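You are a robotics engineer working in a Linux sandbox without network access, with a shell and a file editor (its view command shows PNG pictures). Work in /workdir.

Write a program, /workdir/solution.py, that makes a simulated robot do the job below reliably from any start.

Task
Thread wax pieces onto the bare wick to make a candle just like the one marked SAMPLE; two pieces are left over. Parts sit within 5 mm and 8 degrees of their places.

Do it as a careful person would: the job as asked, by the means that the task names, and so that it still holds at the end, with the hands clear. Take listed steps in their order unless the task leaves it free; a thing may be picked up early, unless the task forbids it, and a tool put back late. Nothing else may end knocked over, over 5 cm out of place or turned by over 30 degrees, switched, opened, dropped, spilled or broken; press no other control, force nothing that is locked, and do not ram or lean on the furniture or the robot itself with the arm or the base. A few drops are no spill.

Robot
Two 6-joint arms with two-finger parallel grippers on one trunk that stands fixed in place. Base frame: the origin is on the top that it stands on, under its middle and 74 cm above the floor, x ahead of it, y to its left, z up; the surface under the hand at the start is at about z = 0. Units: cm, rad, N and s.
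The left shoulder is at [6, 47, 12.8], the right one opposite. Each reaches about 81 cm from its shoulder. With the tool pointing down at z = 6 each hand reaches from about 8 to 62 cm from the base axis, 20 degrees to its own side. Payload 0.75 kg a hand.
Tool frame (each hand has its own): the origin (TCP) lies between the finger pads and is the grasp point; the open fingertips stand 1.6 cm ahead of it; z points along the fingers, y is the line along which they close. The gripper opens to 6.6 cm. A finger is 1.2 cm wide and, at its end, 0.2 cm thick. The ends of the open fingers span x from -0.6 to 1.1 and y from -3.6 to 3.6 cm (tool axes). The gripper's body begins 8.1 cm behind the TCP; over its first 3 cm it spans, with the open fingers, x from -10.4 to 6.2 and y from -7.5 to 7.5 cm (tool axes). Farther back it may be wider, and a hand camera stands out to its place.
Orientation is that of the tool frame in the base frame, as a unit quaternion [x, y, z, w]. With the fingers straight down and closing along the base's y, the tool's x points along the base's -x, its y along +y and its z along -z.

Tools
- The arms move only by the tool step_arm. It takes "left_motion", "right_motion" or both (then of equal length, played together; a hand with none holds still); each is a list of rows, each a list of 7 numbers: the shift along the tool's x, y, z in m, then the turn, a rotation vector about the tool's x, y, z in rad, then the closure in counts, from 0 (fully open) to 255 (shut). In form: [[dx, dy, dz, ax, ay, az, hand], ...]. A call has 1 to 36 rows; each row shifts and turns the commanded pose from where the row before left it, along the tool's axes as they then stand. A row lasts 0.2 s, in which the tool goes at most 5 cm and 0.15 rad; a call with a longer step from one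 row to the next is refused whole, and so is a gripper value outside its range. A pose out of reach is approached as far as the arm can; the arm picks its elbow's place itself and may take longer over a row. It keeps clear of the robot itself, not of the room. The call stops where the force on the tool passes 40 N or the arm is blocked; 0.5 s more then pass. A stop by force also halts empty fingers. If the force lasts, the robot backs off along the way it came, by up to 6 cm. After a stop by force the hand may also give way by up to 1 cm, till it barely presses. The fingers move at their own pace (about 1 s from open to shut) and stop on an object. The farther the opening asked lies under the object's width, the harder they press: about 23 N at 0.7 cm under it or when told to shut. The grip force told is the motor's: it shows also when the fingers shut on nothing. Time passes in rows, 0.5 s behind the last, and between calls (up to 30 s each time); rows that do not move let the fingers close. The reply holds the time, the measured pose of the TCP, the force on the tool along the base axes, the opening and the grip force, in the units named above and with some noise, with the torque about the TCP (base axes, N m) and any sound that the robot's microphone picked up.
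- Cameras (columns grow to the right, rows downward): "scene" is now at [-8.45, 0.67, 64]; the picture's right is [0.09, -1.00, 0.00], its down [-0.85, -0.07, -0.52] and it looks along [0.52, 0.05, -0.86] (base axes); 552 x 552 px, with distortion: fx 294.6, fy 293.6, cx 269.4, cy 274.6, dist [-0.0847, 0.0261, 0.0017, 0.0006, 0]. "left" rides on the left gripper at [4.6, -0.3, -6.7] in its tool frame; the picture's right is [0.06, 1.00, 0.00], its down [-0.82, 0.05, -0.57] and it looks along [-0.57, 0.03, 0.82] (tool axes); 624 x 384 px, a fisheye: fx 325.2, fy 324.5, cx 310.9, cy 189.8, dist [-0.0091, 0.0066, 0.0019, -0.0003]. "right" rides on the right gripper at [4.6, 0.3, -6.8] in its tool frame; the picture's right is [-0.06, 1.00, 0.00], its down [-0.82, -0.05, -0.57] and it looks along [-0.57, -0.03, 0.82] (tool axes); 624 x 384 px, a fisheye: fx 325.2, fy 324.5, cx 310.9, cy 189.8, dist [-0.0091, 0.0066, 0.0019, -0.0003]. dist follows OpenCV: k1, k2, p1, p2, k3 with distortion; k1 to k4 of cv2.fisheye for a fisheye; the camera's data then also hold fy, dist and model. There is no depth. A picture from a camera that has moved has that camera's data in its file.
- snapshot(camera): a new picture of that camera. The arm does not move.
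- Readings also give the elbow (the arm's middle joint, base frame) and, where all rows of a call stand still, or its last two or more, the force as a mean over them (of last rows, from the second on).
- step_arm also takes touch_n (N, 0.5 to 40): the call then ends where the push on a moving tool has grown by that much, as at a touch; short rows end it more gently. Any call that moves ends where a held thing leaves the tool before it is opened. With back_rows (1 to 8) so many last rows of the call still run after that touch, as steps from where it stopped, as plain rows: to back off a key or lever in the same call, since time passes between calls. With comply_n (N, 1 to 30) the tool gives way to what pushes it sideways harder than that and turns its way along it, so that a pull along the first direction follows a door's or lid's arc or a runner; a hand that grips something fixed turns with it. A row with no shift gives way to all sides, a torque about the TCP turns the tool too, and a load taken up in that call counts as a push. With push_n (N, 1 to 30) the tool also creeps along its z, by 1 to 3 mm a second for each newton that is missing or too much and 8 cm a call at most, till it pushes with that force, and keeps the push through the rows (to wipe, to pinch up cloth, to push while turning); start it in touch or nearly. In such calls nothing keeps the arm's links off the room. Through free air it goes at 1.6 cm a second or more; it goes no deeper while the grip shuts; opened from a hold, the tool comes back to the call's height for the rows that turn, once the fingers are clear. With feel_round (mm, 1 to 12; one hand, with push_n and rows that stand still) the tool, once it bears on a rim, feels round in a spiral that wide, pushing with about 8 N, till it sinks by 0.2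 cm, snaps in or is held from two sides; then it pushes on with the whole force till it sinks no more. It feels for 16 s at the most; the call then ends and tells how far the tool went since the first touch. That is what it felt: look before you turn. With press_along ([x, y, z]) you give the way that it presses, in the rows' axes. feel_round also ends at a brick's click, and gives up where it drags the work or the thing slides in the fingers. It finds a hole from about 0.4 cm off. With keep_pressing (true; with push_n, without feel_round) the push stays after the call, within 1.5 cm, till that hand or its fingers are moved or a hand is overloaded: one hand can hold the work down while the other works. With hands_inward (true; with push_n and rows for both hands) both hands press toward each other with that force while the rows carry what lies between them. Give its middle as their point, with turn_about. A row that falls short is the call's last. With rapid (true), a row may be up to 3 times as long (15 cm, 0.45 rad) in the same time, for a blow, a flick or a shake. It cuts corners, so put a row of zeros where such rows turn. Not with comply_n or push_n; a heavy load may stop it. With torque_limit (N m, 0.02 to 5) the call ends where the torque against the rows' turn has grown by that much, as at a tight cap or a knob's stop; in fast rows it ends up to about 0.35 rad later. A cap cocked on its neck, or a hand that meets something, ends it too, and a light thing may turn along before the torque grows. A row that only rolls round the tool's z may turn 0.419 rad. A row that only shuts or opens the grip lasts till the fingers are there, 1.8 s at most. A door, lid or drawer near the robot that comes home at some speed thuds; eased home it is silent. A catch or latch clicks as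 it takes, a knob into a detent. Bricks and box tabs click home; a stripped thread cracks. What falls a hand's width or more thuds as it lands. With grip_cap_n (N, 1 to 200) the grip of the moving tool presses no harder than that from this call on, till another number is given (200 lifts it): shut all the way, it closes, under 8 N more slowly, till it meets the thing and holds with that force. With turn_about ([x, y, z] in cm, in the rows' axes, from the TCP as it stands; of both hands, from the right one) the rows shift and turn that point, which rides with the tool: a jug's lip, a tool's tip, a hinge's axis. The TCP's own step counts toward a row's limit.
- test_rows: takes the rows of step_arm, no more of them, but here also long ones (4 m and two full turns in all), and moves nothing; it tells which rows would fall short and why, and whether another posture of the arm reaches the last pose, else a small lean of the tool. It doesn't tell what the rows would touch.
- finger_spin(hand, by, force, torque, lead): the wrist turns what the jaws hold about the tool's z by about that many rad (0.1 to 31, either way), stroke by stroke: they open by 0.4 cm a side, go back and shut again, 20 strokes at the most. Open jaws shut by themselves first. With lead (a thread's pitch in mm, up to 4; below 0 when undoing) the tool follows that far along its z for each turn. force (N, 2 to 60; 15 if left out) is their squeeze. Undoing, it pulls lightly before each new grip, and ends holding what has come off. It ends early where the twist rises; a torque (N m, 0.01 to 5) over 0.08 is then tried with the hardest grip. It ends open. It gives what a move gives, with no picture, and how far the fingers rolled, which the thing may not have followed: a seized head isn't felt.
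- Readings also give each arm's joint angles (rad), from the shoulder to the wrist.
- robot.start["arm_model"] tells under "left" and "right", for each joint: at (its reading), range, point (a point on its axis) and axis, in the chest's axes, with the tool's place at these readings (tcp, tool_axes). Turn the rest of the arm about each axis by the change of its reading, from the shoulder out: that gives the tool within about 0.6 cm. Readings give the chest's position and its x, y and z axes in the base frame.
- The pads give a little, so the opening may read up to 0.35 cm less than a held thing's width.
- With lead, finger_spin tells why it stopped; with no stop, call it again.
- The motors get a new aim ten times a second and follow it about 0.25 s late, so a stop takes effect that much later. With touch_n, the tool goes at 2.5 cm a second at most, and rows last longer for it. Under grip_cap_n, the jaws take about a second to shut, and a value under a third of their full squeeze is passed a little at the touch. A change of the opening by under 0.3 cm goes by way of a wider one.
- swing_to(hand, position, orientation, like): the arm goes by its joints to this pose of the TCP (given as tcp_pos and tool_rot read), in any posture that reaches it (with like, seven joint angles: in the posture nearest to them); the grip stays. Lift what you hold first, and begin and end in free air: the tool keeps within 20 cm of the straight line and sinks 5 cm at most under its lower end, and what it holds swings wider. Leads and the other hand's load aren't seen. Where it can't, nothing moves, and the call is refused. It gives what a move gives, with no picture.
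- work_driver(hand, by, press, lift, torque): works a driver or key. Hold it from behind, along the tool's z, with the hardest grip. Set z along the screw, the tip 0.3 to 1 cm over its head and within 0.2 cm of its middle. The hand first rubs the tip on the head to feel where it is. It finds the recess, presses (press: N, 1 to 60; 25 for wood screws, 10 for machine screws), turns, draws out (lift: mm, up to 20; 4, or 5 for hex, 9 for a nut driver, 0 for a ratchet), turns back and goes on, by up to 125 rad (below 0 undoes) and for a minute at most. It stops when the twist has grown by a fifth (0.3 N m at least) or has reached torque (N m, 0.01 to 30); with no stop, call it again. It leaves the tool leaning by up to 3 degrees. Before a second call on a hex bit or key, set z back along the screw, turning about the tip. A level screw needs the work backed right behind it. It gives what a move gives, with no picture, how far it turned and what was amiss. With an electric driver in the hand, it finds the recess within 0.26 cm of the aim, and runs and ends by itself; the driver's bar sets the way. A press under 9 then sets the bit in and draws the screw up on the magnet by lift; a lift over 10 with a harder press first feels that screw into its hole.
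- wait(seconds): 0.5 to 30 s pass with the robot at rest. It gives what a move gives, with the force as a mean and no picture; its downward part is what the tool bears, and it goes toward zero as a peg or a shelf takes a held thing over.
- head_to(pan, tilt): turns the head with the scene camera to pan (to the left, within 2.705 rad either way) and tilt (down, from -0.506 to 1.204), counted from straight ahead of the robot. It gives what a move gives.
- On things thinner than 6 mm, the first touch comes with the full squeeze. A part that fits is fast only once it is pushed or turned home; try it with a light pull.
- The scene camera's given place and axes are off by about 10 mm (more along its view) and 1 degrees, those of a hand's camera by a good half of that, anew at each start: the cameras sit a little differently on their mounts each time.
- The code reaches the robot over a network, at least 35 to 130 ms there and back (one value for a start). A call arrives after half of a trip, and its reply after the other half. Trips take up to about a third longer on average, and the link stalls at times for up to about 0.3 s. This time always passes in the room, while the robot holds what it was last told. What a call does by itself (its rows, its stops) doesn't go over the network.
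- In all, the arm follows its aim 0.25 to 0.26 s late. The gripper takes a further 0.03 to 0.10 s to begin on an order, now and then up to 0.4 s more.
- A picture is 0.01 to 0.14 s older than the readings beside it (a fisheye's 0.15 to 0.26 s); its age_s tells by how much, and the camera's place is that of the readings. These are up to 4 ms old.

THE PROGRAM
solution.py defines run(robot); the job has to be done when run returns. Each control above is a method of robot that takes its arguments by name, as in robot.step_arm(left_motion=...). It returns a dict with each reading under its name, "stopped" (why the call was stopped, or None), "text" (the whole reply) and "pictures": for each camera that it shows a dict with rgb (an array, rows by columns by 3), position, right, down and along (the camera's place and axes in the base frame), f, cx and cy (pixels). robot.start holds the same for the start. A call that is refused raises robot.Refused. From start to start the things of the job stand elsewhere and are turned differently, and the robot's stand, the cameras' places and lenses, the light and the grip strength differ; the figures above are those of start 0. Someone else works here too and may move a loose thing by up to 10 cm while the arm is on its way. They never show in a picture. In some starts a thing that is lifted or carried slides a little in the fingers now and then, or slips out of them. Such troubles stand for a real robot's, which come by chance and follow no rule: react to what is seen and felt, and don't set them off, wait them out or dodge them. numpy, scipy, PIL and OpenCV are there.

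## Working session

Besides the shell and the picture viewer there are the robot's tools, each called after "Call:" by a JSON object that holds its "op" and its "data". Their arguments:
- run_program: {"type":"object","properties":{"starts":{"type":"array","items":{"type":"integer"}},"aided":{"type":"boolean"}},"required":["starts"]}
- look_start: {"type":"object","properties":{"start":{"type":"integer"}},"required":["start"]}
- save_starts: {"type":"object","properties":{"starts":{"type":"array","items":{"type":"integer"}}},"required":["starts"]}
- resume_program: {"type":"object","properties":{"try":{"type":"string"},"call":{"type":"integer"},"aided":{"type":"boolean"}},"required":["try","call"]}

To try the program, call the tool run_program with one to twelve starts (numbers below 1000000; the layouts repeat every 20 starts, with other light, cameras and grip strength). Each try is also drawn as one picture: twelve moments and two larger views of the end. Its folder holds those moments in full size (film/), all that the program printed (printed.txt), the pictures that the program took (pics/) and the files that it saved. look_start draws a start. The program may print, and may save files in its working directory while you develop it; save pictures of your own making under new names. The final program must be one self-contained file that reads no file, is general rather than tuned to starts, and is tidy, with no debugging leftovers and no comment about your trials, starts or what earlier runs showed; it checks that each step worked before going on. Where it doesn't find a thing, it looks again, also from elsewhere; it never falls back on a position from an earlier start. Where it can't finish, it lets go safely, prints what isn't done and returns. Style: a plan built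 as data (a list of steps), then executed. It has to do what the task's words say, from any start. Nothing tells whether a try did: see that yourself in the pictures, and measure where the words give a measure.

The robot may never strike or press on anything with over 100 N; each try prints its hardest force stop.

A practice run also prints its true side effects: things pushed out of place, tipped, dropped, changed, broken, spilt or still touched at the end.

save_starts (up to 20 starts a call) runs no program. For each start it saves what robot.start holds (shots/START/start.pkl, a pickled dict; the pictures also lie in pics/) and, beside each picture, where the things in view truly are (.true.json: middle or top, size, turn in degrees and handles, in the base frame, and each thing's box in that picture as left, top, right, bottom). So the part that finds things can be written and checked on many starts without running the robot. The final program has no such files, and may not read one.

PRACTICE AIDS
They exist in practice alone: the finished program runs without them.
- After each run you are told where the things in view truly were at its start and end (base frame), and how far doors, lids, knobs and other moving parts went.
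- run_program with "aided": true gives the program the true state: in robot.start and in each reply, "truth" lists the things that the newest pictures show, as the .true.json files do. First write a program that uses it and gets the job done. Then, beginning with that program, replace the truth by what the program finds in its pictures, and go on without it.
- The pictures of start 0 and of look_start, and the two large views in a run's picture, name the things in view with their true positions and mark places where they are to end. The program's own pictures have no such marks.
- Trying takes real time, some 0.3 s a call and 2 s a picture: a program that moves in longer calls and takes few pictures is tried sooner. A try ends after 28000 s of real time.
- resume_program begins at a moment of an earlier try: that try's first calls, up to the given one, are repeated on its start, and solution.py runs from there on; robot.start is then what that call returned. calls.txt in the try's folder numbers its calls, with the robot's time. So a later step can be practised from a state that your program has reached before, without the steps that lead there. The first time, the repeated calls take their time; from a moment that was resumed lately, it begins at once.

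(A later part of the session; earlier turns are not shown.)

```bash
cd /workdir; cat src/35_candle.py
```

```text
# ------------------------------------------------------------------ the candle's parts

@dataclass(frozen=True)
class Piece:
    colour: str
    shape: Shape

    def __str__(self):
        return f"{self.colour} {self.shape.name}"


PIECES = [Piece(colour, shape) for shape, colours in (
    (DISC, "blue pink green white"), (SMALL_DISC, "orange"), (BEAD, "white yellow purple green"), (CONE, "red"))
    for colour in colours.split()]
WAX_COLOURS = sorted({piece.colour for piece in PIECES})
DISH_LEVEL = 1.25    # the middle of a dish's plate over the table
WICK_TOP = 17.0      # the wick's tip over that middle
BOARD_HEIGHT = 0.9
MOVED_AT_MOST = 12.0


def height_of(layers):
    """How far the top of a stack is over the middle of its dish."""
    return DISH.height / 2 + sum(piece.shape.height for piece in layers)


def ridges(picture, foot, axis, heights, offsets, hidden):
    """On a grid along and across an axis, how much a strand as thick as the wick stands out there."""
    side = unit(np.cross(axis, foot))
    step = offsets[1] - offsets[0]
    core, flank = int(round(0.12 / step)), int(round(0.28 / step))
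    wide = offsets[0] + step * np.arange(-flank, len(offsets) + flank)
    pixels = picture.pixel(foot + heights[:, None, None] * axis + wide[:, None] * side)
    strip = ndimage.gaussian_filter1d(picture.sample(picture.root, pixels), 1.2, axis=0)
    shade = unit(strip.mean(axis=1, keepdims=True))
    strip = strip - 0.6 * shade * np.sum(strip * shade, axis=2, keepdims=True)
    left, way = strip[:, :len(offsets)], strip[:, 2 * flank:] - strip[:, :len(offsets)]
    size = np.sum(way ** 2, axis=2) + 1e-3
    response = 0
    for k in range(flank - core, flank + core + 1):
        rest = strip[:, k:k + len(offsets)] - left
        part = np.clip(np.sum(rest * way, axis=2) / size, 0, 1)
        response = response + np.tanh(np.linalg.norm(rest - part[..., None] * way, axis=2) / 0.35) / (2 * core + 1)
    shown = picture.shows(pixels) & (picture.sample(hidden, pixels) == 0)
    return response * shown[:, :len(offsets)] * shown[:, 2 * flank:], side


def find_wick(picture, foot, axis, low, high, within, hidden, slant=0.08):
    """The wick between two heights over a guessed foot, in the camera's frame.

    Gives the normal of the plane through camera and wick, and how plainly the wick stands out."""
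    heights, offsets = np.arange(low, high, 0.1), np.arange(-within, within, 0.03)
    response, side = ridges(picture, foot, axis, heights, offsets, hidden.astype(np.float32))
    shown = (response > 0).mean(axis=1) > 0.9
    if shown.sum() < 5:
        return side, 0.0
    heights, response = heights[shown], response[shown]
    middle, rows = heights.mean(), np.arange(len(heights))[:, None]
    slopes = np.linspace(-slant, slant, 41)
    sums = np.array([ndimage.map_coordinates(
        response, np.broadcast_arrays(rows, np.arange(len(offsets)) + slope * (heights[:, None] - middle) / 0.03),
        order=1).mean(axis=0) for slope in slopes])
    merit = sums - 0.02 * (slopes[:, None] / slant) ** 2 - 0.05 * (offsets / within) ** 2
    best_slope, best = np.unravel_index(np.argmax(merit), merit.shape)
    near = np.abs(offsets - offsets[best]) < 0.2
    weight = np.maximum(sums[best_slope] - 0.6 * sums[best_slope, best], 0) * near + 1e-9 * near
    point = foot + middle * axis + side * (weight @ offsets / weight.sum())
    normal = unit(np.cross(axis + slopes[best_slope] * side, point))
    return normal, float(sums[best_slope, best] - np.median(sums[best_slope]))


def wick_axis(picture, foot, axis, low, doubt):
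    """The way from a dish's middle to its wick's tip, and how plainly the wick stands out.

    The tip, guessed to about doubt cm, is where the strand as it looks lower down stops explaining the picture."""
    normal, plain = find_wick(picture, foot, axis, low, WICK_TOP - 0.8, 1.6, np.zeros(picture.light.shape, bool))
    start, axis = foot - normal * (normal @ foot), unit(axis - normal * (normal @ axis))
    heights, offsets = np.arange(max(low + 0.3, WICK_TOP - 6), WICK_TOP + 2.5, 0.04), np.linspace(-0.3, 0.3, 21)
    pixels = picture.pixel(start + heights[:, None, None] * axis + offsets[:, None] * normal)
    strip = ndimage.gaussian_filter1d(picture.sample(picture.root, pixels), 1.0, axis=0)
    behind = np.linspace(strip[:, 0], strip[:, -1], len(offsets), axis=1)
    cover = soft(1 - np.abs(offsets) / 0.13)[:, None]
    front = strip - (1 - cover) * behind
    strand = np.median(front[heights < max(low + 1.5, WICK_TOP - 2.5)], axis=0)
    gain = np.clip(np.sum(front * strand * cover, axis=(1, 2)) / np.sum(strand ** 2 * cover), 0.75, 1.25)
    with_strand, without = (np.sqrt(np.mean(rest ** 2 * cover, axis=(1, 2))) + 0.15
                            for rest in (front - gain[:, None, None] * strand, strip - behind))
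    evidence = np.cumsum(np.clip(np.log(without / with_strand), -1, 1))
    length = heights[np.argmax(0.8 * evidence - ((heights - 0.1 - WICK_TOP) / doubt) ** 2)] - 0.1
    ray = unit(start + length * axis)
    tip = ray * (ray @ foot - np.sqrt(max(WICK_TOP ** 2 - np.sum(np.cross(ray, foot) ** 2), 0)))
    return unit(tip - foot), plain


def stack_line(picture, foot, axis):
    """The foot and axis near a guess along which the most bands of wax colours are centred."""
    side = unit(np.cross(axis, foot))
    heights, offsets = np.arange(0, WICK_TOP, 0.2), np.arange(-7, 7.01, 0.1)
    pixels = picture.pixel(foot + heights[:, None, None] * axis + offsets[:, None] * side)
    across = np.abs(np.arange(-3.4, 3.41, 0.1))
    kernel = (across < 2.3) / np.sum(across < 2.3) - (across > 2.4) / np.sum(across > 2.4)
    bands = np.array([cv2.filter2D(picture.sample(picture.likeness(colour), pixels), -1, np.tile(kernel / 5, (5, 1)))
                      for colour in WAX_COLOURS if colour != "white"])
    rows, columns = np.arange(len(heights))[:, None], np.flatnonzero(np.abs(offsets) < 3.5)
    slopes = np.linspace(-0.08, 0.08, 17)
    merit = np.array([bands[:, rows, columns + np.round(slope * heights[:, None] / 0.1).astype(int)].max(axis=1).sum(axis=0)
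                      for slope in slopes]) - 20 * slopes[:, None] ** 2
    slope, column = np.unravel_index(np.argmax(ndimage.gaussian_filter(merit, 1)), merit.shape)
    return foot + offsets[columns[column]] * side, unit(axis + slopes[slope] * side)


def band_profile(picture, piece, foot, axis, heights):
    """For a piece standing at each height: how much its front has its colour, and how well its borders fit."""
    side = unit(np.cross(axis, foot))
    front = np.cross(axis, side)
    shape, like = piece.shape, picture.likeness(piece.colour)
    levels = [z + shape.height / 2 for r, z in shape.rings if r == shape.radius]
    levels, arc, flanks = np.linspace(min(levels), max(levels), 5), np.linspace(-60, 60, 9), [-90, 90]

    def mean_at(radius, degrees, rises):
        angles = np.radians(degrees)
        ring = radius * (np.outer(np.cos(angles), front) + np.outer(np.sin(angles), side))
        points = foot + (heights[:, None] + rises)[..., None, None] * axis + ring
        return picture.sample(like, picture.pixel(points)).mean(axis=(1, 2))

    wide = mean_at(shape.radius - 0.25, flanks, levels) - mean_at(shape.radius + 0.25, flanks, levels)
    below = mean_at(shape.radius, arc, levels[0] - np.array([0.3, 0.5]))
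    return mean_at(shape.radius, arc, levels), np.maximum(wide, 0) / 2 + (1 - below) / 2


def read_stack(picture, foot, axis):
    """The pieces on a dish from the bottom up, and how well the worst of them shows."""
    foot, axis = stack_line(picture, foot, axis)
    step = 0.1
    heights = np.arange(-3, WICK_TOP + 3, step)
    best = (0.0, [], 0.0)
    for farther in np.arange(-3, 3.1, 0.75):
        place = foot + farther * unit(foot - axis * (foot @ axis))
        profiles = {piece: band_profile(picture, piece, place, axis, heights) for piece in PIECES}
        stacks = {level: (-0.01 * (height - height_of([])) ** 2, [], 1.0) for level, height in enumerate(heights[:70])}
        for level in range(len(heights)):
            if level not in stacks:
                continue
            total, layers, worst = stacks[level]
            for piece in (piece for piece in PIECES if piece not in layers):
                front, borders = (profile[level] for profile in profiles[piece])
                gain = front * (borders if piece.colour == "white" else 0.5 + borders) - 0.5
                for slip in (-1, 0, 1):
                    top = level + int(round(piece.shape.height / step)) + slip
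                    stack = (total + gain - 0.08 * abs(slip), layers + [piece], min(worst, front))
                    if stack[0] > stacks.get(top, (-np.inf,))[0]:
                        stacks[top] = stack
        best = max(best, *stacks.values(), key=lambda stack: stack[0])
    return best[1], float(best[2])


# ------------------------------------------------------------------ the table in the scene camera

TABLE = np.mgrid[-14:62:0.4, -52:52:0.4]


def places_on_table(picture, like, shape, count):
    """Where on the table, best first, a patch of that likeness has the thing's size."""
    height = shape.height / 2 + BOARD_HEIGHT / 2
    grid = np.stack([*TABLE, np.full(TABLE.shape[1:], height)], axis=-1)
    local = picture.to_camera(grid)
    pixels = picture.pixel(local)
    shown = picture.shows(pixels) & (local[..., 2] > 0.5 * np.linalg.norm(local, axis=-1))
    radii = 0.4 * np.hypot(*np.mgrid[-20:21, -20:21])
    core, ring = radii < shape.radius - 0.1, np.abs(radii - shape.radius - 1.1) < 0.6
    match = cv2.filter2D(picture.sample(like, pixels) * shown, -1, core / core.sum() - 0.8 * ring / ring.sum())
    places = []
    for _ in range(count):
        best = np.unravel_index(np.argmax(match), match.shape)
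        if match[best] < 0.25:
            break
        places.append(grid[best])
        match[np.linalg.norm(grid - grid[best], axis=-1) < 1.5 * shape.radius] = 0
    return places


def covered_by(picture, foot, radius, height):
    """The pixels that an upright cylinder covers."""
    middle = Sighting(picture.to_camera(foot + height / 2 * UP), UP @ picture.rot)
    if middle.centre[2] < 0.3 * np.linalg.norm(middle.centre):
        return np.zeros(picture.light.shape, bool)
    return silhouette(picture, Shape("cylinder", mirrored((radius, height / 2))), middle)


def fit_on_table(picture, like, shape, place, axis_doubt):
    """The middle of a thing near a place on the table, and how well its outline and size fit there."""
    fit = fit_outline(picture, like, shape, Sighting(picture.to_camera(place), UP @ picture.rot), axis_doubt)
    centre = picture.on_level(picture.pixel(fit.centre), place[2])
    size = np.log(np.linalg.norm(picture.to_camera(centre)) / np.linalg.norm(fit.centre))
    return centre, fit.score * np.exp(-0.5 * (size / 0.15) ** 2)


def lit(picture):
    return soft((picture.light - 0.65 * np.percentile(picture.light, 70)) / 15)


def find_dishes(picture, layers, old_sample, old_dish):
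    """The middles of the sample's dish and of the one with these layers on it; None for one that is not seen."""
    white = picture.likeness("white") * lit(picture)
    stacked = np.maximum(white, picture.likeness(*(colour for colour in WAX_COLOURS if colour != "white")))
    dishes = []
    for place in places_on_table(picture, np.maximum(white, picture.likeness("blue")), DISH, 6):
        centre, score = fit_on_table(picture, stacked if layers else white, DISH, np.r_[place[:2], DISH_LEVEL], 0.02)
        column = covered_by(picture, centre + UP, 2.0, 14)
        shares = [picture.likeness(colour)[column].sum() / (column.sum() + 1) for colour in WAX_COLOURS if colour != "white"]
        dishes.append((centre, score, np.minimum(shares, 0.04).sum() / 0.04))

    def near(dish, old):
        return old is None or np.linalg.norm(dish[0] - old) < MOVED_AT_MOST

    sample = max((dish for dish in dishes if dish[2] > 3.5 and near(dish, old_sample)), key=lambda dish: dish[2], default=[None])
    dish = max((dish for dish in dishes if dish is not sample and dish[1] > 0.3 and near(dish, old_dish)),
               key=lambda dish: dish[1], default=[None])
    return sample[0], dish[0]


def find_pieces(picture, pieces, hidden):
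    """The middles of these loose pieces, leaving out those that are not seen; hidden has a mask for each colour."""
    found = {}
    for colour in WAX_COLOURS:
        alike = [piece for piece in pieces if piece.colour == colour]
        if not alike:
            continue
        like = picture.likeness(colour) * ~hidden[colour] * (lit(picture) if colour == "white" else 1)
        places = places_on_table(picture, like, alike[0].shape, 4 + len(alike))
        fits = [[fit_on_table(picture, like, piece.shape, place, 0.15) for place in places] + 2 * [(None, 0.12)]
                for piece in alike]
        choice = max(permutations(range(len(places) + 2), len(alike)),
                     key=lambda choice: np.prod([fit[k][1] for fit, k in zip(fits, choice)]))
        found.update({piece: fit[k][0] for piece, fit, k in zip(alike, fits, choice) if k < len(places)})
    return found
```

```bash
cd /workdir; cat src/40_arm.py src/60_plan.py
```

```text
# ------------------------------------------------------------------ the arms

JOINTS = [0, 1, 3, 4, 5, 6]
# The hand as spheres (x, y, z, radius) in the tool frame, fingers first.
FINGER_SPHERES = [(x, s * y, z, r) for s in (1, -1) for x, y, z, r in (
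    (0.4, 3.5, 1.0, 0.6), (0.2, 3.8, -0.5, 1.0), (0.1, 4.2, -2.3, 1.6),
    (1.5, 4.4, -4.8, 1.5), (-1.5, 4.4, -4.8, 1.5), (0.0, 4.4, -6.8, 2.2))]
HAND_SPHERES = np.array(FINGER_SPHERES + [(0.3, y, -9.3, 2.7) for y in (-5.5, -2.7, 0, 2.7, 5.5)] + [
    (5.3, 0, -8.2, 1.3), (-2.6, 0, -8.6, 0.9), (-8.5, 0, -12, 3.2), (-5, 0, -12, 2), (0, 0, -12.5, 3.6), (0, 0, -16.5, 3.8)])
LINK_RADIUS = 4.2
OPEN_WIDTH = 6.6
FRICTION = np.array([0.008, 0.012, 0.009, 0.005, 0.005, 0.009])    # how far each joint trails its command
SAG = np.array([0.003, -0.019, -0.010, 0.0, 0.002, 0.0])           # and what the arm's weight asks for on top
MOST_LAG = 0.018    # beyond that, something is in the way and is not to be pressed on
RUN_UP = 1.5


class Trouble(Exception):
    """A step did not work; the message says what was seen."""


class Arm:
    """One arm: its kinematics, its last command and its last readings."""

    def __init__(self, robot, side):
        self.robot, self.side = robot, side
        model = robot.start["arm_model"][side]
        chest = np.array(robot.start["chest position"], float)
        axes = orthonormal(robot.start["chest axes"])
        self.at = np.array(model["at"])[JOINTS]
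        self.limits = np.array(model["range"])[JOINTS]
        self.points = np.array(model["point"])[JOINTS] @ axes.T + chest
        self.axes = unit(np.array(model["axis"])[JOINTS] @ axes.T)
        self.tcp_at = axes @ model["tcp"] + chest
        self.rot_at = axes @ orthonormal(model["tool_axes"])
        self.shoulder = self.points[1]
        self.grip = 0
        self.lag = self.way = None
        self.creep = np.zeros(3)    # from where the joints read at the end of a move to where the hand then settles
        self.read(robot.start)
        self.aim_at_reading()

    def read(self, reply):
        self.pos = np.array(reply[self.side + "_tcp_pos"], float)
        self.rot = Rotation.from_quat(reply[self.side + "_tool_rot"]).as_matrix()
        self.q = np.array(reply[self.side + "_joint angles"], float)[JOINTS]
        self.width = reply[self.side + "_width"]

    def aim_at_reading(self):
        """Takes the readings for the commanded pose, which is near enough until it is pinned down again."""
        self.aim_pos, self.aim_rot, self.aim_q = self.pos.copy(), self.rot.copy(), self.q.copy()
        self.adrift = True

    def pin_down(self):
        """Commands the present aim outright, since rows only count from the command before."""
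        self.read(self.robot.swing_to(hand=self.side, position=self.aim_pos.tolist(),
                                      orientation=Rotation.from_matrix(self.aim_rot).as_quat().tolist(),
                                      like=np.insert(self.aim_q, 2, 0).tolist()))
        self.adrift = False
        note("  pinned", self.side, self.pos - self.aim_pos, ((self.q - self.aim_q) * 1000).round())  # DEV

    def forward(self, q):
        """The TCP, the tool's axes, and each joint's point and axis at these angles."""
        rot, shift, points, axes = np.eye(3), np.zeros(3), [], []
        for point, axis, angle in zip(self.points, self.axes, q - self.at):
            point, axis = rot @ point + shift, rot @ axis
            step = turn(axis * angle)
            rot, shift = step @ rot, step @ (shift - point) + point
            points.append(point)
            axes.append(axis)
        return rot @ self.tcp_at + shift, rot @ self.rot_at, np.array(points), np.array(axes)

    def heading_to(self, point):
        return float(np.arctan2(point[1] - self.shoulder[1], point[0] - self.shoulder[0]))

    def solve(self, pos, rot, seed=None):
        """Joint angles for a pose, or None where the arm does not reach it."""
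        if seed is None:
            sign = self.axes[0][2]
            waist = self.at[0] + sign * (self.heading_to(pos) - self.heading_to(self.points[4]))
            seed = np.array([waist, 0.1, 1.7, 0.0, 1.2, 0.0])
            _, level, _, axes = self.forward(seed)
            wanted = turn_between(rot[:, 2], level[:, 2]) @ rot[:, 0]
            seed[5] = np.arctan2(np.cross(level[:, 0], wanted) @ axes[5], level[:, 0] @ wanted)
        q = np.array(seed, float)
        for _ in range(40):
            tcp, now, points, axes = self.forward(q)
            error = np.r_[pos - tcp, rotvec_of(rot @ now.T)]
            if np.abs(error).max() < 1e-5:
                q[5] = (q[5] + np.pi) % (2 * np.pi) - np.pi
                inside = (q > self.limits[:, 0] + 0.04) & (q < self.limits[:, 1] - 0.04)
                return q if inside.all() and q[4] > 0.15 and q[2] > 0.3 else None
            step = np.linalg.lstsq(np.vstack([np.cross(axes, tcp - points).T, axes.T]), error, rcond=None)[0]
            q += step * min(1.0, 0.4 / np.abs(step).max())
        return None

    def spheres(self, q):
        """The hand, the forearm and the upper arm as spheres in the base frame."""
        tcp, rot, points, _ = self.forward(q)
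        links = np.vstack([np.linspace(points[4], points[2], 8), np.linspace(points[2], points[1], 7)[1:5]])
        return np.vstack([np.column_stack([HAND_SPHERES[:, :3] @ rot.T + tcp, HAND_SPHERES[:, 3]]),
                          np.column_stack([links, np.full(len(links), LINK_RADIUS)])])

    def joint_line(self, q0, q1, step=3.6):
        """Joint angles from q0 to q1, each within one row of the one before."""
        poses = [self.forward(q)[:2] for q in np.linspace(q0, q1, 7)]
        rows = max(max(np.linalg.norm(b[0] - a[0]) / step, np.linalg.norm(rotvec_of(b[1] @ a[1].T)) / 0.12)
                   for a, b in zip(poses, poses[1:]))
        return list(np.linspace(q0, q1, int(np.ceil(6 * rows)) + 2)[1:])

    def straight(self, q0, pos, rot, step):
        """Joint angles that take the TCP from q0 straight to a pose, or None."""
        start, start_rot = self.forward(q0)[:2]
        swing = rotvec_of(rot @ start_rot.T)
        count = int(np.ceil(max(np.linalg.norm(pos - start) / step, np.linalg.norm(swing) / 0.1, 1e-3)))
        path = [q0]
        for part in np.linspace(0, 1, count + 1)[1:]:
            q = self.solve(start + part * (pos - start), turn(part * swing) @ start_rot, path[-1])
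            if q is None or np.abs(q - path[-1]).max() > 0.6:
                return None
            path.append(q)
        return path[1:]

    def rise(self, height):
        """Joint angles that take the TCP straight up to a height, or else as far up as it goes and then to an easy pose."""
        lifts = np.linspace(max(height - self.aim_pos[2], 0), 0, 8)
        paths = [self.straight(self.aim_q, self.aim_pos + lift * UP, self.aim_rot, 3.0) for lift in lifts]
        if paths[0] is not None:
            return paths[0]
        path = next((path for path in paths if path is not None), [self.aim_q])
        heading = self.heading_to(self.aim_pos)
        reach = np.clip(np.linalg.norm((self.aim_pos - self.shoulder)[:2]), 28, 58)
        easy = self.solve(np.r_[(self.shoulder + reach * forward_of(heading))[:2], height], tool_down(heading, 0.6))
        return path + ([] if easy is None else self.joint_line(path[-1], easy))

    def rows(self, path):
        pos, rot, rows = self.aim_pos, self.aim_rot, []
        for q in path:
            next_pos, next_rot = self.forward(q)[:2]
            rows.append([float(v) for v in (*rot.T @ (next_pos - pos) / 100, *rotvec_of(rot.T @ next_rot), self.grip)])
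            pos, rot = next_pos, next_rot
        return rows

    def would_reach(self, path):
        return "fall short" not in self.robot.test_rows(**{self.side + "_motion": self.rows(path)})["text"]

    def send(self, path, **options):
        """One call through these joint angles; gives why it fell short, or None."""
        reply = self.robot.step_arm(**{self.side + "_motion": self.rows(path)}, **options)
        self.read(reply)
        self.aim_q = path[-1]
        self.aim_pos, self.aim_rot = self.forward(self.aim_q)[:2]
        reason = reply["stopped"] or ("out of reach" if "out of reach" in reply["text"] else None)
        if reason:
            self.aim_at_reading()
        elif np.linalg.norm(self.pos - self.aim_pos) > 3.5 or np.abs(self.q - self.aim_q).max() > 0.15:
            return "held back"
        return reason

    def follow(self, path, **options):
        """Moves through these joint angles and comes to rest at the last."""
        path = list(path) + [path[-1]]
        for first in range(0, len(path), 36):
            reason = self.send(path[first:first + 36], **options)
            if reason:
                raise Trouble(f"the {self.side} arm fell short ({reason})")

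    def go_straight(self, pos, rot, step=2.0, **options):
        path = self.straight(self.aim_q, pos, rot, step)
        if path is None:
            raise Trouble(f"the {self.side} arm does not reach that far")
        self.follow(path, **options)

    def slide(self, shift, step=2.0, **options):
        """Shifts the commanded pose, so that the hand keeps its lag."""
        self.go_straight(self.aim_pos + shift, self.aim_rot, step, **options)

    def come_down_to(self, pos, rot, within, tries=4):
        """Brings the readings to a pose, each joint arriving the way it will go on downward.

        Friction then holds every joint back by the same amount each time, so that the lag can be allowed for."""
        pos = pos - self.creep
        goal = self.solve(pos, rot, self.aim_q)
        above, below = (self.solve(pos + way * RUN_UP * UP, rot, goal) for way in (1, -1))
        if goal is None or above is None or below is None:
            raise Trouble(f"the {self.side} arm does not reach that far")
        if self.lag is None:
            self.way = np.where(below - goal < 0.002, -1, 1)
            self.lag = self.way * FRICTION + SAG
        back = -self.way * np.maximum(np.abs(above - goal), 2.8 * FRICTION)
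        for attempt in range(tries):
            aim = goal + self.lag
            self.follow(self.joint_line(self.aim_q, aim + back, 2.5) + [aim + part * back for part in (1, 0.6, 0.3, 0.1, 0)])
            miss = np.linalg.norm(self.forward(self.q)[0] - pos)
            usual = self.way * FRICTION + SAG
            self.lag = np.clip(self.lag + (0.7 if miss < 0.25 else 1) * (goal - self.q), usual - MOST_LAG, usual + MOST_LAG)
            note("  come down", attempt, self.forward(self.q)[0] - pos, "lag", (self.lag * 1000).round(), self.way)  # DEV
            if miss < within:
                break

    def stand(self):
        self.send([self.aim_q])

    def set_width(self, width):
        self.grip = int(round(255 * (1 - width / OPEN_WIDTH)))
        self.stand()

    def holds(self, shape, within=0.6):
        return abs(self.width + 0.15 - 2 * shape.radius) < within


class Hand(Arm):
    """An arm with the camera that rides on it."""

    def __init__(self, robot, side):
        super().__init__(robot, side)
        self.first_picture = picture = Picture(robot.start["pictures"][side])
        self.given_mount = self.rot_at.T @ picture.rot, self.rot_at.T @ (picture.pos - self.tcp_at)
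        self.mount = fit_mount(picture, *self.given_mount)
        self.usual_up = UP    # how the true upright looks to this hand at the wick, by several views
        self.up = UP          # and how it looked last
        self.tip_error = np.zeros(3)    # how far from its place the wick's tip is by this hand's readings
        self.tip_doubt = 1.7

    def look(self):
        """A new picture, placed by the mount as the fingers show it; notes the tool's pose at that time."""
        picture = Picture(self.robot.snapshot(camera=self.side)["pictures"][self.side], self.first_picture.cast)
        if self.grip == 0 and self.width > OPEN_WIDTH - 0.1 and self.mount[2] < 0.9:
            self.mount = max(self.mount, fit_mount(picture, *self.given_mount), key=lambda mount: mount[2])
        self.rot = picture.rot @ self.given_mount[0].T
        self.pos = picture.pos - self.rot @ self.given_mount[1]
        self.creep = np.clip(self.pos - self.forward(self.q)[0], -0.3, 0.3)
        picture.rot, picture.pos = self.rot @ self.mount[0], self.pos + self.rot @ self.mount[1]
        return picture

    def to_tool(self, sighting):
        """The middle and the axis, in the tool frame, of a thing that this camera saw."""
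        return self.mount[0] @ sighting.centre + self.mount[1], self.mount[0] @ sighting.axis

    def from_tool(self, centre, axis):
        return Sighting((centre - self.mount[1]) @ self.mount[0], axis @ self.mount[0])

    def view_under(self, shape, centre, axis):
        """The depths under a piece, held so in the tool frame, at which this camera sees a wick."""
        held, picture, depths = self.from_tool(centre, axis), self.first_picture, np.arange(0.1, 10, 0.1)
        pixels = picture.pixel(held.centre - np.outer(shape.height / 2 + depths, held.axis))
        rim = picture.pixel(outline(shape, held.centre, held.axis, 24))[:, 1].min()
        return depths[picture.shows(pixels) & (pixels[:, 1] < rim)]


def gaps(spheres, cylinders):
    """For each sphere, how far it is from the nearest upright cylinder (x, y, radius, top)."""
    cylinders = np.asarray(cylinders, float)
    aside = np.linalg.norm(spheres[:, None, :2] - cylinders[:, :2], axis=2) - cylinders[:, 2]
    above = spheres[:, None, 2] - cylinders[:, 3]
    outside = np.hypot(np.maximum(aside, 0), np.maximum(above, 0))
    return (outside + np.minimum(np.maximum(aside, above), 0)).min(axis=1) - spheres[:, 3]


def gap_between(a, b):
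    return float((np.linalg.norm(a[:, None, :3] - b[:, :3], axis=2) - a[:, None, 3] - b[:, 3]).min())


# ------------------------------------------------------------------ the plan

MOST_SETBACKS = 10    # for one piece


@dataclass(frozen=True)
class Step:
    """One of the workshop's actions, for one piece or for the job as a whole."""
    action: str
    piece: Piece = None
    needs_empty_hand: bool = False

    def is_due(self, shop):
        return self.piece not in shop.layers and not (self.needs_empty_hand and shop.held is not None)

    def do(self, shop):
        getattr(shop, self.action)(*([self.piece] if self.piece else []))


OPENING = [Step("survey"), Step("find_wick_dish"), Step("read_sample")]
CLOSING = [Step("check_candle"), Step("rest")]


def plan_for(pieces):
    return [step for piece in pieces for step in (
        Step("get_clear", piece),
        Step("find", piece),
        Step("approach", piece, needs_empty_hand=True),
        Step("reach_round", piece, needs_empty_hand=True),
        Step("take", piece, needs_empty_hand=True),
        Step("carry", piece),
        Step("thread", piece),
        Step("let_go", piece),
    )] + CLOSING


def execute(shop, plan):
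    """Does the steps in order. After a setback, the steps for that piece begin anew. Tells whether all were done."""
    at, setbacks = 0, []
    while at < len(plan):
        step = plan[at]
        try:
            if step.is_due(shop):
                note("==", step.action, step.piece)  # DEV
                step.do(shop)
            at += 1
        except (Trouble, shop.robot.Refused) as trouble:
            print(f"{step.action}: {trouble}")
            note("TROUBLE", step.action, trouble)  # DEV
            setbacks.append(step.piece)
            if setbacks.count(step.piece) >= MOST_SETBACKS:
                return False
            at = [other.piece for other in plan].index(step.piece)
    return True


def give_up(shop):
    """Lays down what is held, parks the arms and says what is left undone."""
    for action in ([shop.put_down] if shop.held is not None else []) + [shop.rest]:
        try:
            action()
        except (Trouble, shop.robot.Refused) as trouble:
            print(trouble)
    missing = [str(piece) for piece in shop.wanted if piece not in shop.layers]
    if not shop.wanted:
        print("Not done: the sample could not be read, so nothing is threaded.")
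    elif missing:
        print("Not done: still to be threaded are the " + ", the ".join(missing) + ".")
    else:
        print("Not done: the finished candle could not be confirmed to match the sample.")


def run(robot):
    shop = Workshop(robot)
    if execute(shop, OPENING) and execute(shop, plan_for(shop.wanted)):
        print("The candle matches the sample.")
    else:
        give_up(shop)
```

```bash
cd /workdir; sed -n 1,360p src/50_job.py
```

```text
# ------------------------------------------------------------------ the job

LEANS = np.radians([28, 37, 46])    # the fingers lean forward, so that the wick passes in front of the gripper's body
LEAN = LEANS[0]
TRAVEL_HEIGHT = 26.0
WATCH_GAP = 5.5          # so far over the wick, a held piece leaves its tip in view
FIRST_GAP, LAST_GAP = 2.2, 0.6    # the gaps at which the hole is set over the wick
WATCH_ANGLE = np.radians(130)    # between the headings of the hand that holds and the one that watches
LONGEST_SLIDE = 6.0      # how far a piece may be left to slide down the wick by itself
HOVER = 2.8              # from the grasp up to where the open fingers clear the piece
MISS_ALLOWED = (0.35, 0.45, 0.27)    # ahead of, beside and over a grasp
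# How far over a piece's underside the fingertips' lowest corner is set.
TIP_RISE = {"disc": 0.2, "small disc": 0.2, "bead": 0.45, "cone": 0.12}
# The trunk: its foot as upright cylinders (x, y, radius, top), its mast as spheres.
FOOT = [(0, 0, 5.4, 5), (0, 0, 4.8, 7.5), (0, 0, 3.9, 13)]
MAST = np.linspace([0, 0, 13, 2.6], [-12, 0, 60, 3.0], 20)


def board_round(picture, centre):
    """For every tenth degree round a piece, how much of a board shows where a fingertip would come down."""
    ways = np.array([forward_of(angle) for angle in np.radians(np.arange(0, 360, 10))])
    points = centre + np.array([3.2, 3.7, 4.2])[:, None, None] * ways
    return picture.sample(picture.likeness("board"), picture.pixel(picture.to_camera(points))).max(axis=0)


@dataclass
class Spot:
    """What is known of a loose piece."""
    centre: np.ndarray
    axis: np.ndarray
    board: np.ndarray
    seen_near: bool = False


@dataclass(frozen=True)
class Grasp:
    """A way to take a piece; the lean counts from the piece's own axis."""
    piece: Piece
    hand: Hand
    heading: float
    lean: float

    def seat(self):
        """The piece's middle in the tool frame, with the fingertips just over its underside."""
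        shape, rot = self.piece.shape, tool_down(0, np.clip(self.lean, LEANS[0], LEANS[-1]))
        return [0.9, 0, 1.6] + np.array([0.15, 0, shape.height / 2 - TIP_RISE[shape.name]]) @ rot

    def pose(self, spot, back=0.0, up=0.0):
        """The fingertips on both sides of the piece; or so far back and up from there."""
        rot = turn_between(UP, spot.axis) @ tool_down(self.heading, self.lean)
        return spot.centre - rot @ self.seat() - back * forward_of(self.heading) + up * UP, rot

    def look_pose(self, spot, up):
        """A pose over the grasp from which the hand's camera has the piece in the middle of its view."""
        lean = np.arcsin(self.pose(spot)[1][:, 2] @ forward_of(self.heading))
        return self.pose(spot, up * np.tan(min(lean, LEANS[-1]) + np.radians(15)) - 1, up)


def grasps_of(piece, spot, hand):
    """The grasps to choose from; a piece that lies steeply may also be taken just to be laid down flat."""
    headings = list(hand.heading_to(spot.centre) + np.radians(np.arange(-150, 151, 15)))
    steep = degrees_between(spot.axis, UP) > 12
    if steep:
        headings += [np.arctan2(way * spot.axis[1], way * spot.axis[0]) for way in (1, -1)]
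    for heading in headings:
        slope = np.arctan2(spot.axis @ forward_of(heading), spot.axis[2])
        for lean in (*LEANS, *(LEANS + slope if steep else ())):
            yield Grasp(piece, hand, heading, lean)


def height_of_body(hand, q):
    """How far the hand, apart from its fingers, keeps over the table."""
    body = hand.spheres(q)[len(FINGER_SPHERES):]
    return (body[:, 2] - body[:, 3]).min()


@dataclass
class Offset:
    """How a held piece stands to the wick, in the base frame."""
    aside: np.ndarray    # from the wick to the mouth of the hole
    gap: float           # from the wick's tip up to the piece's underside
    sure: bool           # whether both cameras saw the wick


class Workshop:
    """The robot at its table: what it knows, and the steps it can take."""

    def __init__(self, robot):
        self.robot = robot
        self.hands = [Hand(robot, side) for side in ("left", "right")]
        self.scene_cast = Picture(robot.start["pictures"]["scene"]).cast
        self.scene_error = np.zeros(3)
        self.head = robot.start["head pan, tilt"]
        self.dish = self.sample = None
        self.spots = {}
        self.wanted, self.layers = [], []
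        self.grasp = self.origin = None
        self.held = None            # the held piece's middle and axis in the tool frame
        self.carries = 0            # how often it has been taken to the wick in this hold
        self.heading = None         # the holding hand's heading at the wick
        self.tip = None             # the wick's tip by the holding hand's readings
        self.watched_tip = None     # and by those of the watching hand
        self.over_wick = False      # whether the piece was last known over the wick
        self.tried_grasps = []
        self.misses = []            # the pieces and places at which a near look found nothing

    def other(self, hand):
        return self.hands[hand is self.hands[0]]

    # ---- keeping clear

    def tall_things(self):
        things = list(FOOT)
        if self.dish is not None:
            things += [(*self.dish[:2], 0.3, DISH_LEVEL + WICK_TOP), (*self.dish[:2], DISC.radius, DISH_LEVEL + height_of(self.layers)),
                       (*self.sample[:2], DISC.radius, DISH_LEVEL + WICK_TOP)]
        return things

    def low_things(self, but):
        things = [(*spot.centre[:2], piece.shape.radius, piece.shape.height + BOARD_HEIGHT)
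                  for piece, spot in self.spots.items() if piece != but]
        things += [(*hand.shoulder[:2], 10.5, 3) for hand in self.hands]
        return things + [(*self.dish[:2], DISH.radius, DISH_LEVEL + height_of([])), (*self.sample[:2], DISH.radius + 1.5, 3)]

    def clearance(self, hand, path):
        """The least gap on a path to the tall things, the arms' bases and the other arm."""
        other = self.other(hand)
        others, things = np.vstack([other.spheres(other.aim_q), MAST]), self.tall_things()
        bases = [(*arm.shoulder[:2], 8, 16) for arm in self.hands]
        return min(min(gaps(spheres, things).min(), gaps(spheres[:len(HAND_SPHERES)], bases).min(), gap_between(spheres, others))
                   for spheres in (hand.spheres(q) for q in path))

    def rest_pose(self, hand):
        pos = np.array([32, np.sign(hand.shoulder[1]) * 42, 28.0])
        return pos, tool_down(hand.heading_to(pos), LEAN)

    def route(self, hand, pos, rot, height, detour=()):
        """Up to a height, across by the joints, and straight down to a pose; or None."""
        goal = hand.solve(pos, rot)
        above = None if goal is None else hand.solve(np.r_[pos[:2], max(pos[2], height)], rot, goal)
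        down = None if above is None else hand.straight(above, pos, rot, 3.0)
        if down is None:
            return None
        path = hand.rise(height)
        for q in (*detour, above):
            path += hand.joint_line(path[-1], q)
        return path + down

    def travel(self, hand, pos, rot):
        """Takes a hand to a pose by the first way that keeps well clear, or else by the clearest."""
        rest = [hand.solve(*self.rest_pose(hand))]
        ways = []
        for height, detour in ((TRAVEL_HEIGHT, ()), (21, ()), (32, ()), (TRAVEL_HEIGHT, rest), (21, rest)):
            path = self.route(hand, pos, rot, height, detour)
            if path is not None:
                ways.append((self.clearance(hand, path), path))
                if ways[-1][0] > min(3.5, self.clearance(hand, [path[0], path[-1]]) - 0.3):
                    break
        gap, path = max(ways, key=lambda way: way[0], default=(-1, None))
        note("  travel", hand.side, pos, "gap", gap, len(ways))  # DEV
        if path is None or gap < min(0.3, self.clearance(hand, [hand.aim_q]) - 0.3):
            raise Trouble(f"the {hand.side} arm has no clear way")
        hand.follow(path)

    def rest(self):
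        for hand in sorted(self.hands, key=lambda hand: self.grasp is not None and hand is self.grasp.hand):
            pos, rot = self.rest_pose(hand)
            if np.linalg.norm(hand.aim_pos - pos) > 1:
                self.travel(hand, pos, rot)
            if hand.adrift:
                note("  before pin", hand.side, hand.pos - hand.aim_pos)  # DEV
                hand.pin_down()

    # ---- looking

    def scene_picture(self):
        picture = Picture(self.robot.snapshot(camera="scene")["pictures"]["scene"], self.scene_cast)
        picture.pos -= self.scene_error
        return picture

    def loose_pieces(self, picture):
        """The loose pieces in a picture, and the pixels that the two candles hide."""
        sample, stack = (covered_by(picture, foot, 3.6, height) for foot, height in (
            (self.sample, WICK_TOP), (self.dish, height_of(self.layers) + 0.5)))
        hidden = {colour: sample | stack * any(piece.colour == colour for piece in self.layers) for colour in WAX_COLOURS}
        for foot in (self.sample, self.dish):
            hidden["white"] |= covered_by(picture, foot - 0.6 * UP, DISH.radius + 0.3, 1.2)
        for piece, centre in self.misses:
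            if sum(other == piece and np.linalg.norm(centre - place) < 3 for other, place in self.misses) > 1:
                hidden[piece.colour] |= covered_by(picture, centre - UP, 3.5, 2)
        found = find_pieces(picture, [piece for piece in PIECES if piece not in self.layers], hidden)
        return {piece: Spot(centre, UP, board_round(picture, centre)) for piece, centre in found.items()}, sample | stack

    def survey(self):
        """With the arms out of the way, finds the dishes and the loose pieces in the scene camera."""
        self.rest()
        picture = self.scene_picture()
        sample, dish = find_dishes(picture, self.layers, self.sample, self.dish)
        note("dishes", sample, dish)  # DEV
        if self.dish is None and (sample is None or dish is None):
            raise Trouble("the sample and the bare wick's dish are not both in view")
        self.sample, self.dish = (new if old is None or new is not None and np.linalg.norm(new - old) > 1.5 else old
                                  for old, new in ((self.sample, sample), (self.dish, dish)))
        spots, hidden = self.loose_pieces(picture)
        for piece, spot in self.spots.items():
            if picture.sample(ndimage.maximum_filter(hidden, 9).astype(float), picture.pixel(picture.to_camera([spot.centre])))[0]:
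                spots[piece] = spot
        self.spots = spots
        note("survey", [f"{p} {s.centre[:2].round()}" for p, s in self.spots.items()])  # DEV

    def post_of(self, point, heading):
        """The pose from which a hand's camera sees a place on the table and a wick standing there."""
        return np.r_[point[:2], 29] - 15 * forward_of(heading), tool_down(heading, np.radians(18))

    def posts(self, watcher):
        """The headings from which a hand can watch the wick, best first: clear, and across a holder's line of sight."""
        costs = {}
        for swing in np.radians(np.arange(-60, 61, 10)):
            heading = watcher.heading_to(self.dish) + swing
            q = watcher.solve(*self.post_of(self.dish, heading))
            if q is not None:
                amiss = 0 if self.held is None else abs(np.arccos(np.cos(heading - self.heading)) - WATCH_ANGLE)
                costs[heading] = abs(swing) + 6 * amiss - min(self.clearance(watcher, [q]), 4)
        return sorted(costs, key=costs.get)

    def views_of_dish(self, watcher, within):
        """Takes a hand from post to post; gives each picture that shows the dish, and the dish's middle in it."""
        for heading in self.posts(watcher)[:7]:
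            self.travel(watcher, *self.post_of(self.dish, heading))
            picture = watcher.look()
            like = picture.likeness("white", *(piece.colour for piece in self.layers))
            guess = Sighting(picture.to_camera(self.dish), watcher.usual_up @ picture.rot)
            dish = sight(picture, like, DISH, guess, within, 0.05)
            note("  plate", dish.support, dish.fill)  # DEV
            if dish.score > 0.35:
                yield picture, picture.to_base(dish.centre)

    def views_of_wick(self, watcher, within, doubt):
        """From post to post, the foot and the direction of the wick wherever it shows plainly."""
        for picture, foot in self.views_of_dish(watcher, within):
            axis, plain = wick_axis(picture, picture.to_camera(foot), watcher.usual_up @ picture.rot,
                                    height_of(self.layers) + 0.3, doubt)
            note("  dish", 0.0, 0.0, foot, picture.rot @ axis, "wick", plain)  # DEV
            if plain > 0.3 and degrees_between(picture.rot @ axis, UP) < 12:
                yield foot, picture.rot @ axis

    def learn_wick(self, hand):
        """Notes how the upright looks to a hand, once three views of the bare wick agree; gives the wick's foot."""
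        views = []
        for view in self.views_of_wick(hand, 7, 2.0):
            views.append(view)
            for _, middle in views:
                alike = [(foot, up) for foot, up in views if degrees_between(up, middle) < 1.5]
                if len(alike) >= 3:
                    foot, up = np.mean(alike, axis=0)
                    hand.up = hand.usual_up = unit(up)
                    return foot
        raise Trouble("no upright wick shows on the dish")

    def find_wick_dish(self):
        """Both hands look at the dish from near, which also tells how far off the scene camera is."""
        feet = [self.learn_wick(hand) for hand in self.hands]
        error = (self.dish - np.mean(feet, axis=0)) * [1, 1, 0]
        self.scene_error += error
        self.dish, self.sample, self.spots = self.dish - error, self.sample - error, {}
        tip = np.mean([foot + WICK_TOP * hand.up for foot, hand in zip(feet, self.hands)], axis=0)
        for hand in self.hands:
            hand.tip_error = tip - self.dish - WICK_TOP * UP

    def watch_wick(self, watcher):
        """Takes a hand to a post from which its camera has the wick's tip in view."""
        for foot, up in self.views_of_wick(watcher, 4, 0.3):
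            if degrees_between(up, watcher.usual_up) < 4:
                watcher.up, self.watched_tip = up, foot + WICK_TOP * up
                return
        raise Trouble("no upright wick shows on the dish")

    def check_stack(self, piece, picture, foot, up):
        """Counts a piece as threaded where a picture shows it on top of the stack."""
        middle = foot + (height_of(self.layers) + piece.shape.height / 2) * up
        guess = Sighting(picture.to_camera(middle), up @ picture.rot)
        seen = sight(picture, picture.likeness(piece.colour), replace(piece.shape, holed=False), guess, 2, 0.05,
                     depth_doubt=0.03)
        note("  top", seen.support, seen.fill, picture.rot @ (seen.centre - guess.centre))  # DEV
        if seen.score > 0.3 and np.linalg.norm(seen.centre - guess.centre) < 1.0:
            self.layers.append(piece)
            self.over_wick = False
        return piece in self.layers

    def read_candle(self, foot):
        """Reads a candle's pieces from several sides, until two views agree."""
        views = []
        for hand in self.hands:
            for swing in np.radians([0, 20, -20, 40, -40]):
                heading = hand.heading_to(foot) + swing
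                pose = np.r_[foot[:2], 15.5] - 15.5 * forward_of(heading), tool_down(heading, np.radians(35))
                q = hand.solve(*pose)
                if q is not None:
                    cost = abs(swing) + np.linalg.norm(foot - hand.shoulder) / 20 - min(self.clearance(hand, [q]), 4)
                    views.append((cost, hand, pose))
        readings = []
        for _, hand, pose in sorted(views, key=lambda view: view[0])[:5]:
            if self.clearance(hand, [hand.solve(*pose)]) < 2:
                continue
            self.travel(hand, *pose)
            picture = hand.look()
            layers, plain = read_stack(picture, picture.to_camera(foot), UP @ picture.rot)
            note("  read", hand.side, [str(piece) for piece in layers], plain)  # DEV
            if plain > 0.35:
                if layers in readings:
                    return layers
                readings.append(layers)
        raise Trouble("no two views of the candle agree")

    def read_sample(self):
        self.rest()
        self.wanted = self.read_candle(self.sample)

    def other_views(self):
        """Pictures of the table with the head turned, and then from the hands."""
        for pan in (0.6, -0.6):
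            self.robot.head_to(pan=pan, tilt=self.head[1])
            picture = self.scene_picture()
            self.robot.head_to(pan=self.head[0], tilt=self.head[1])
            yield picture
        for hand in self.hands:
            side = np.sign(hand.shoulder[1])
            for point in (self.dish, self.sample, (8, side * 5), (50, side * 25), (40, side * 55), (0, side * 20)):
                pose = self.post_of(point, hand.heading_to(point))
                q = hand.solve(*pose)
                if q is not None and self.clearance(hand, [q]) > 2:
                    self.travel(hand, *pose)
                    yield hand.look()
            self.rest()

    def find(self, piece):
        """Finds a piece on the table, unless it is in the fingers or has come to lie on the stack."""
        self.survey()
        if self.held is not None:
            return
        if self.over_wick:
            for watcher in self.hands:
                for picture, foot in islice(self.views_of_dish(watcher, 4), 2):
                    if self.check_stack(piece, picture, foot, watcher.usual_up):
                        return
                self.rest()
            self.over_wick = False
        if piece in self.spots:
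            return
        for picture in self.other_views():
            spot = self.loose_pieces(picture)[0].get(piece)
            if spot is not None:
                self.spots[piece] = spot
                return self.rest()
        self.misses.clear()
        raise Trouble(f"the {piece} is nowhere in view")

    # ---- picking
```

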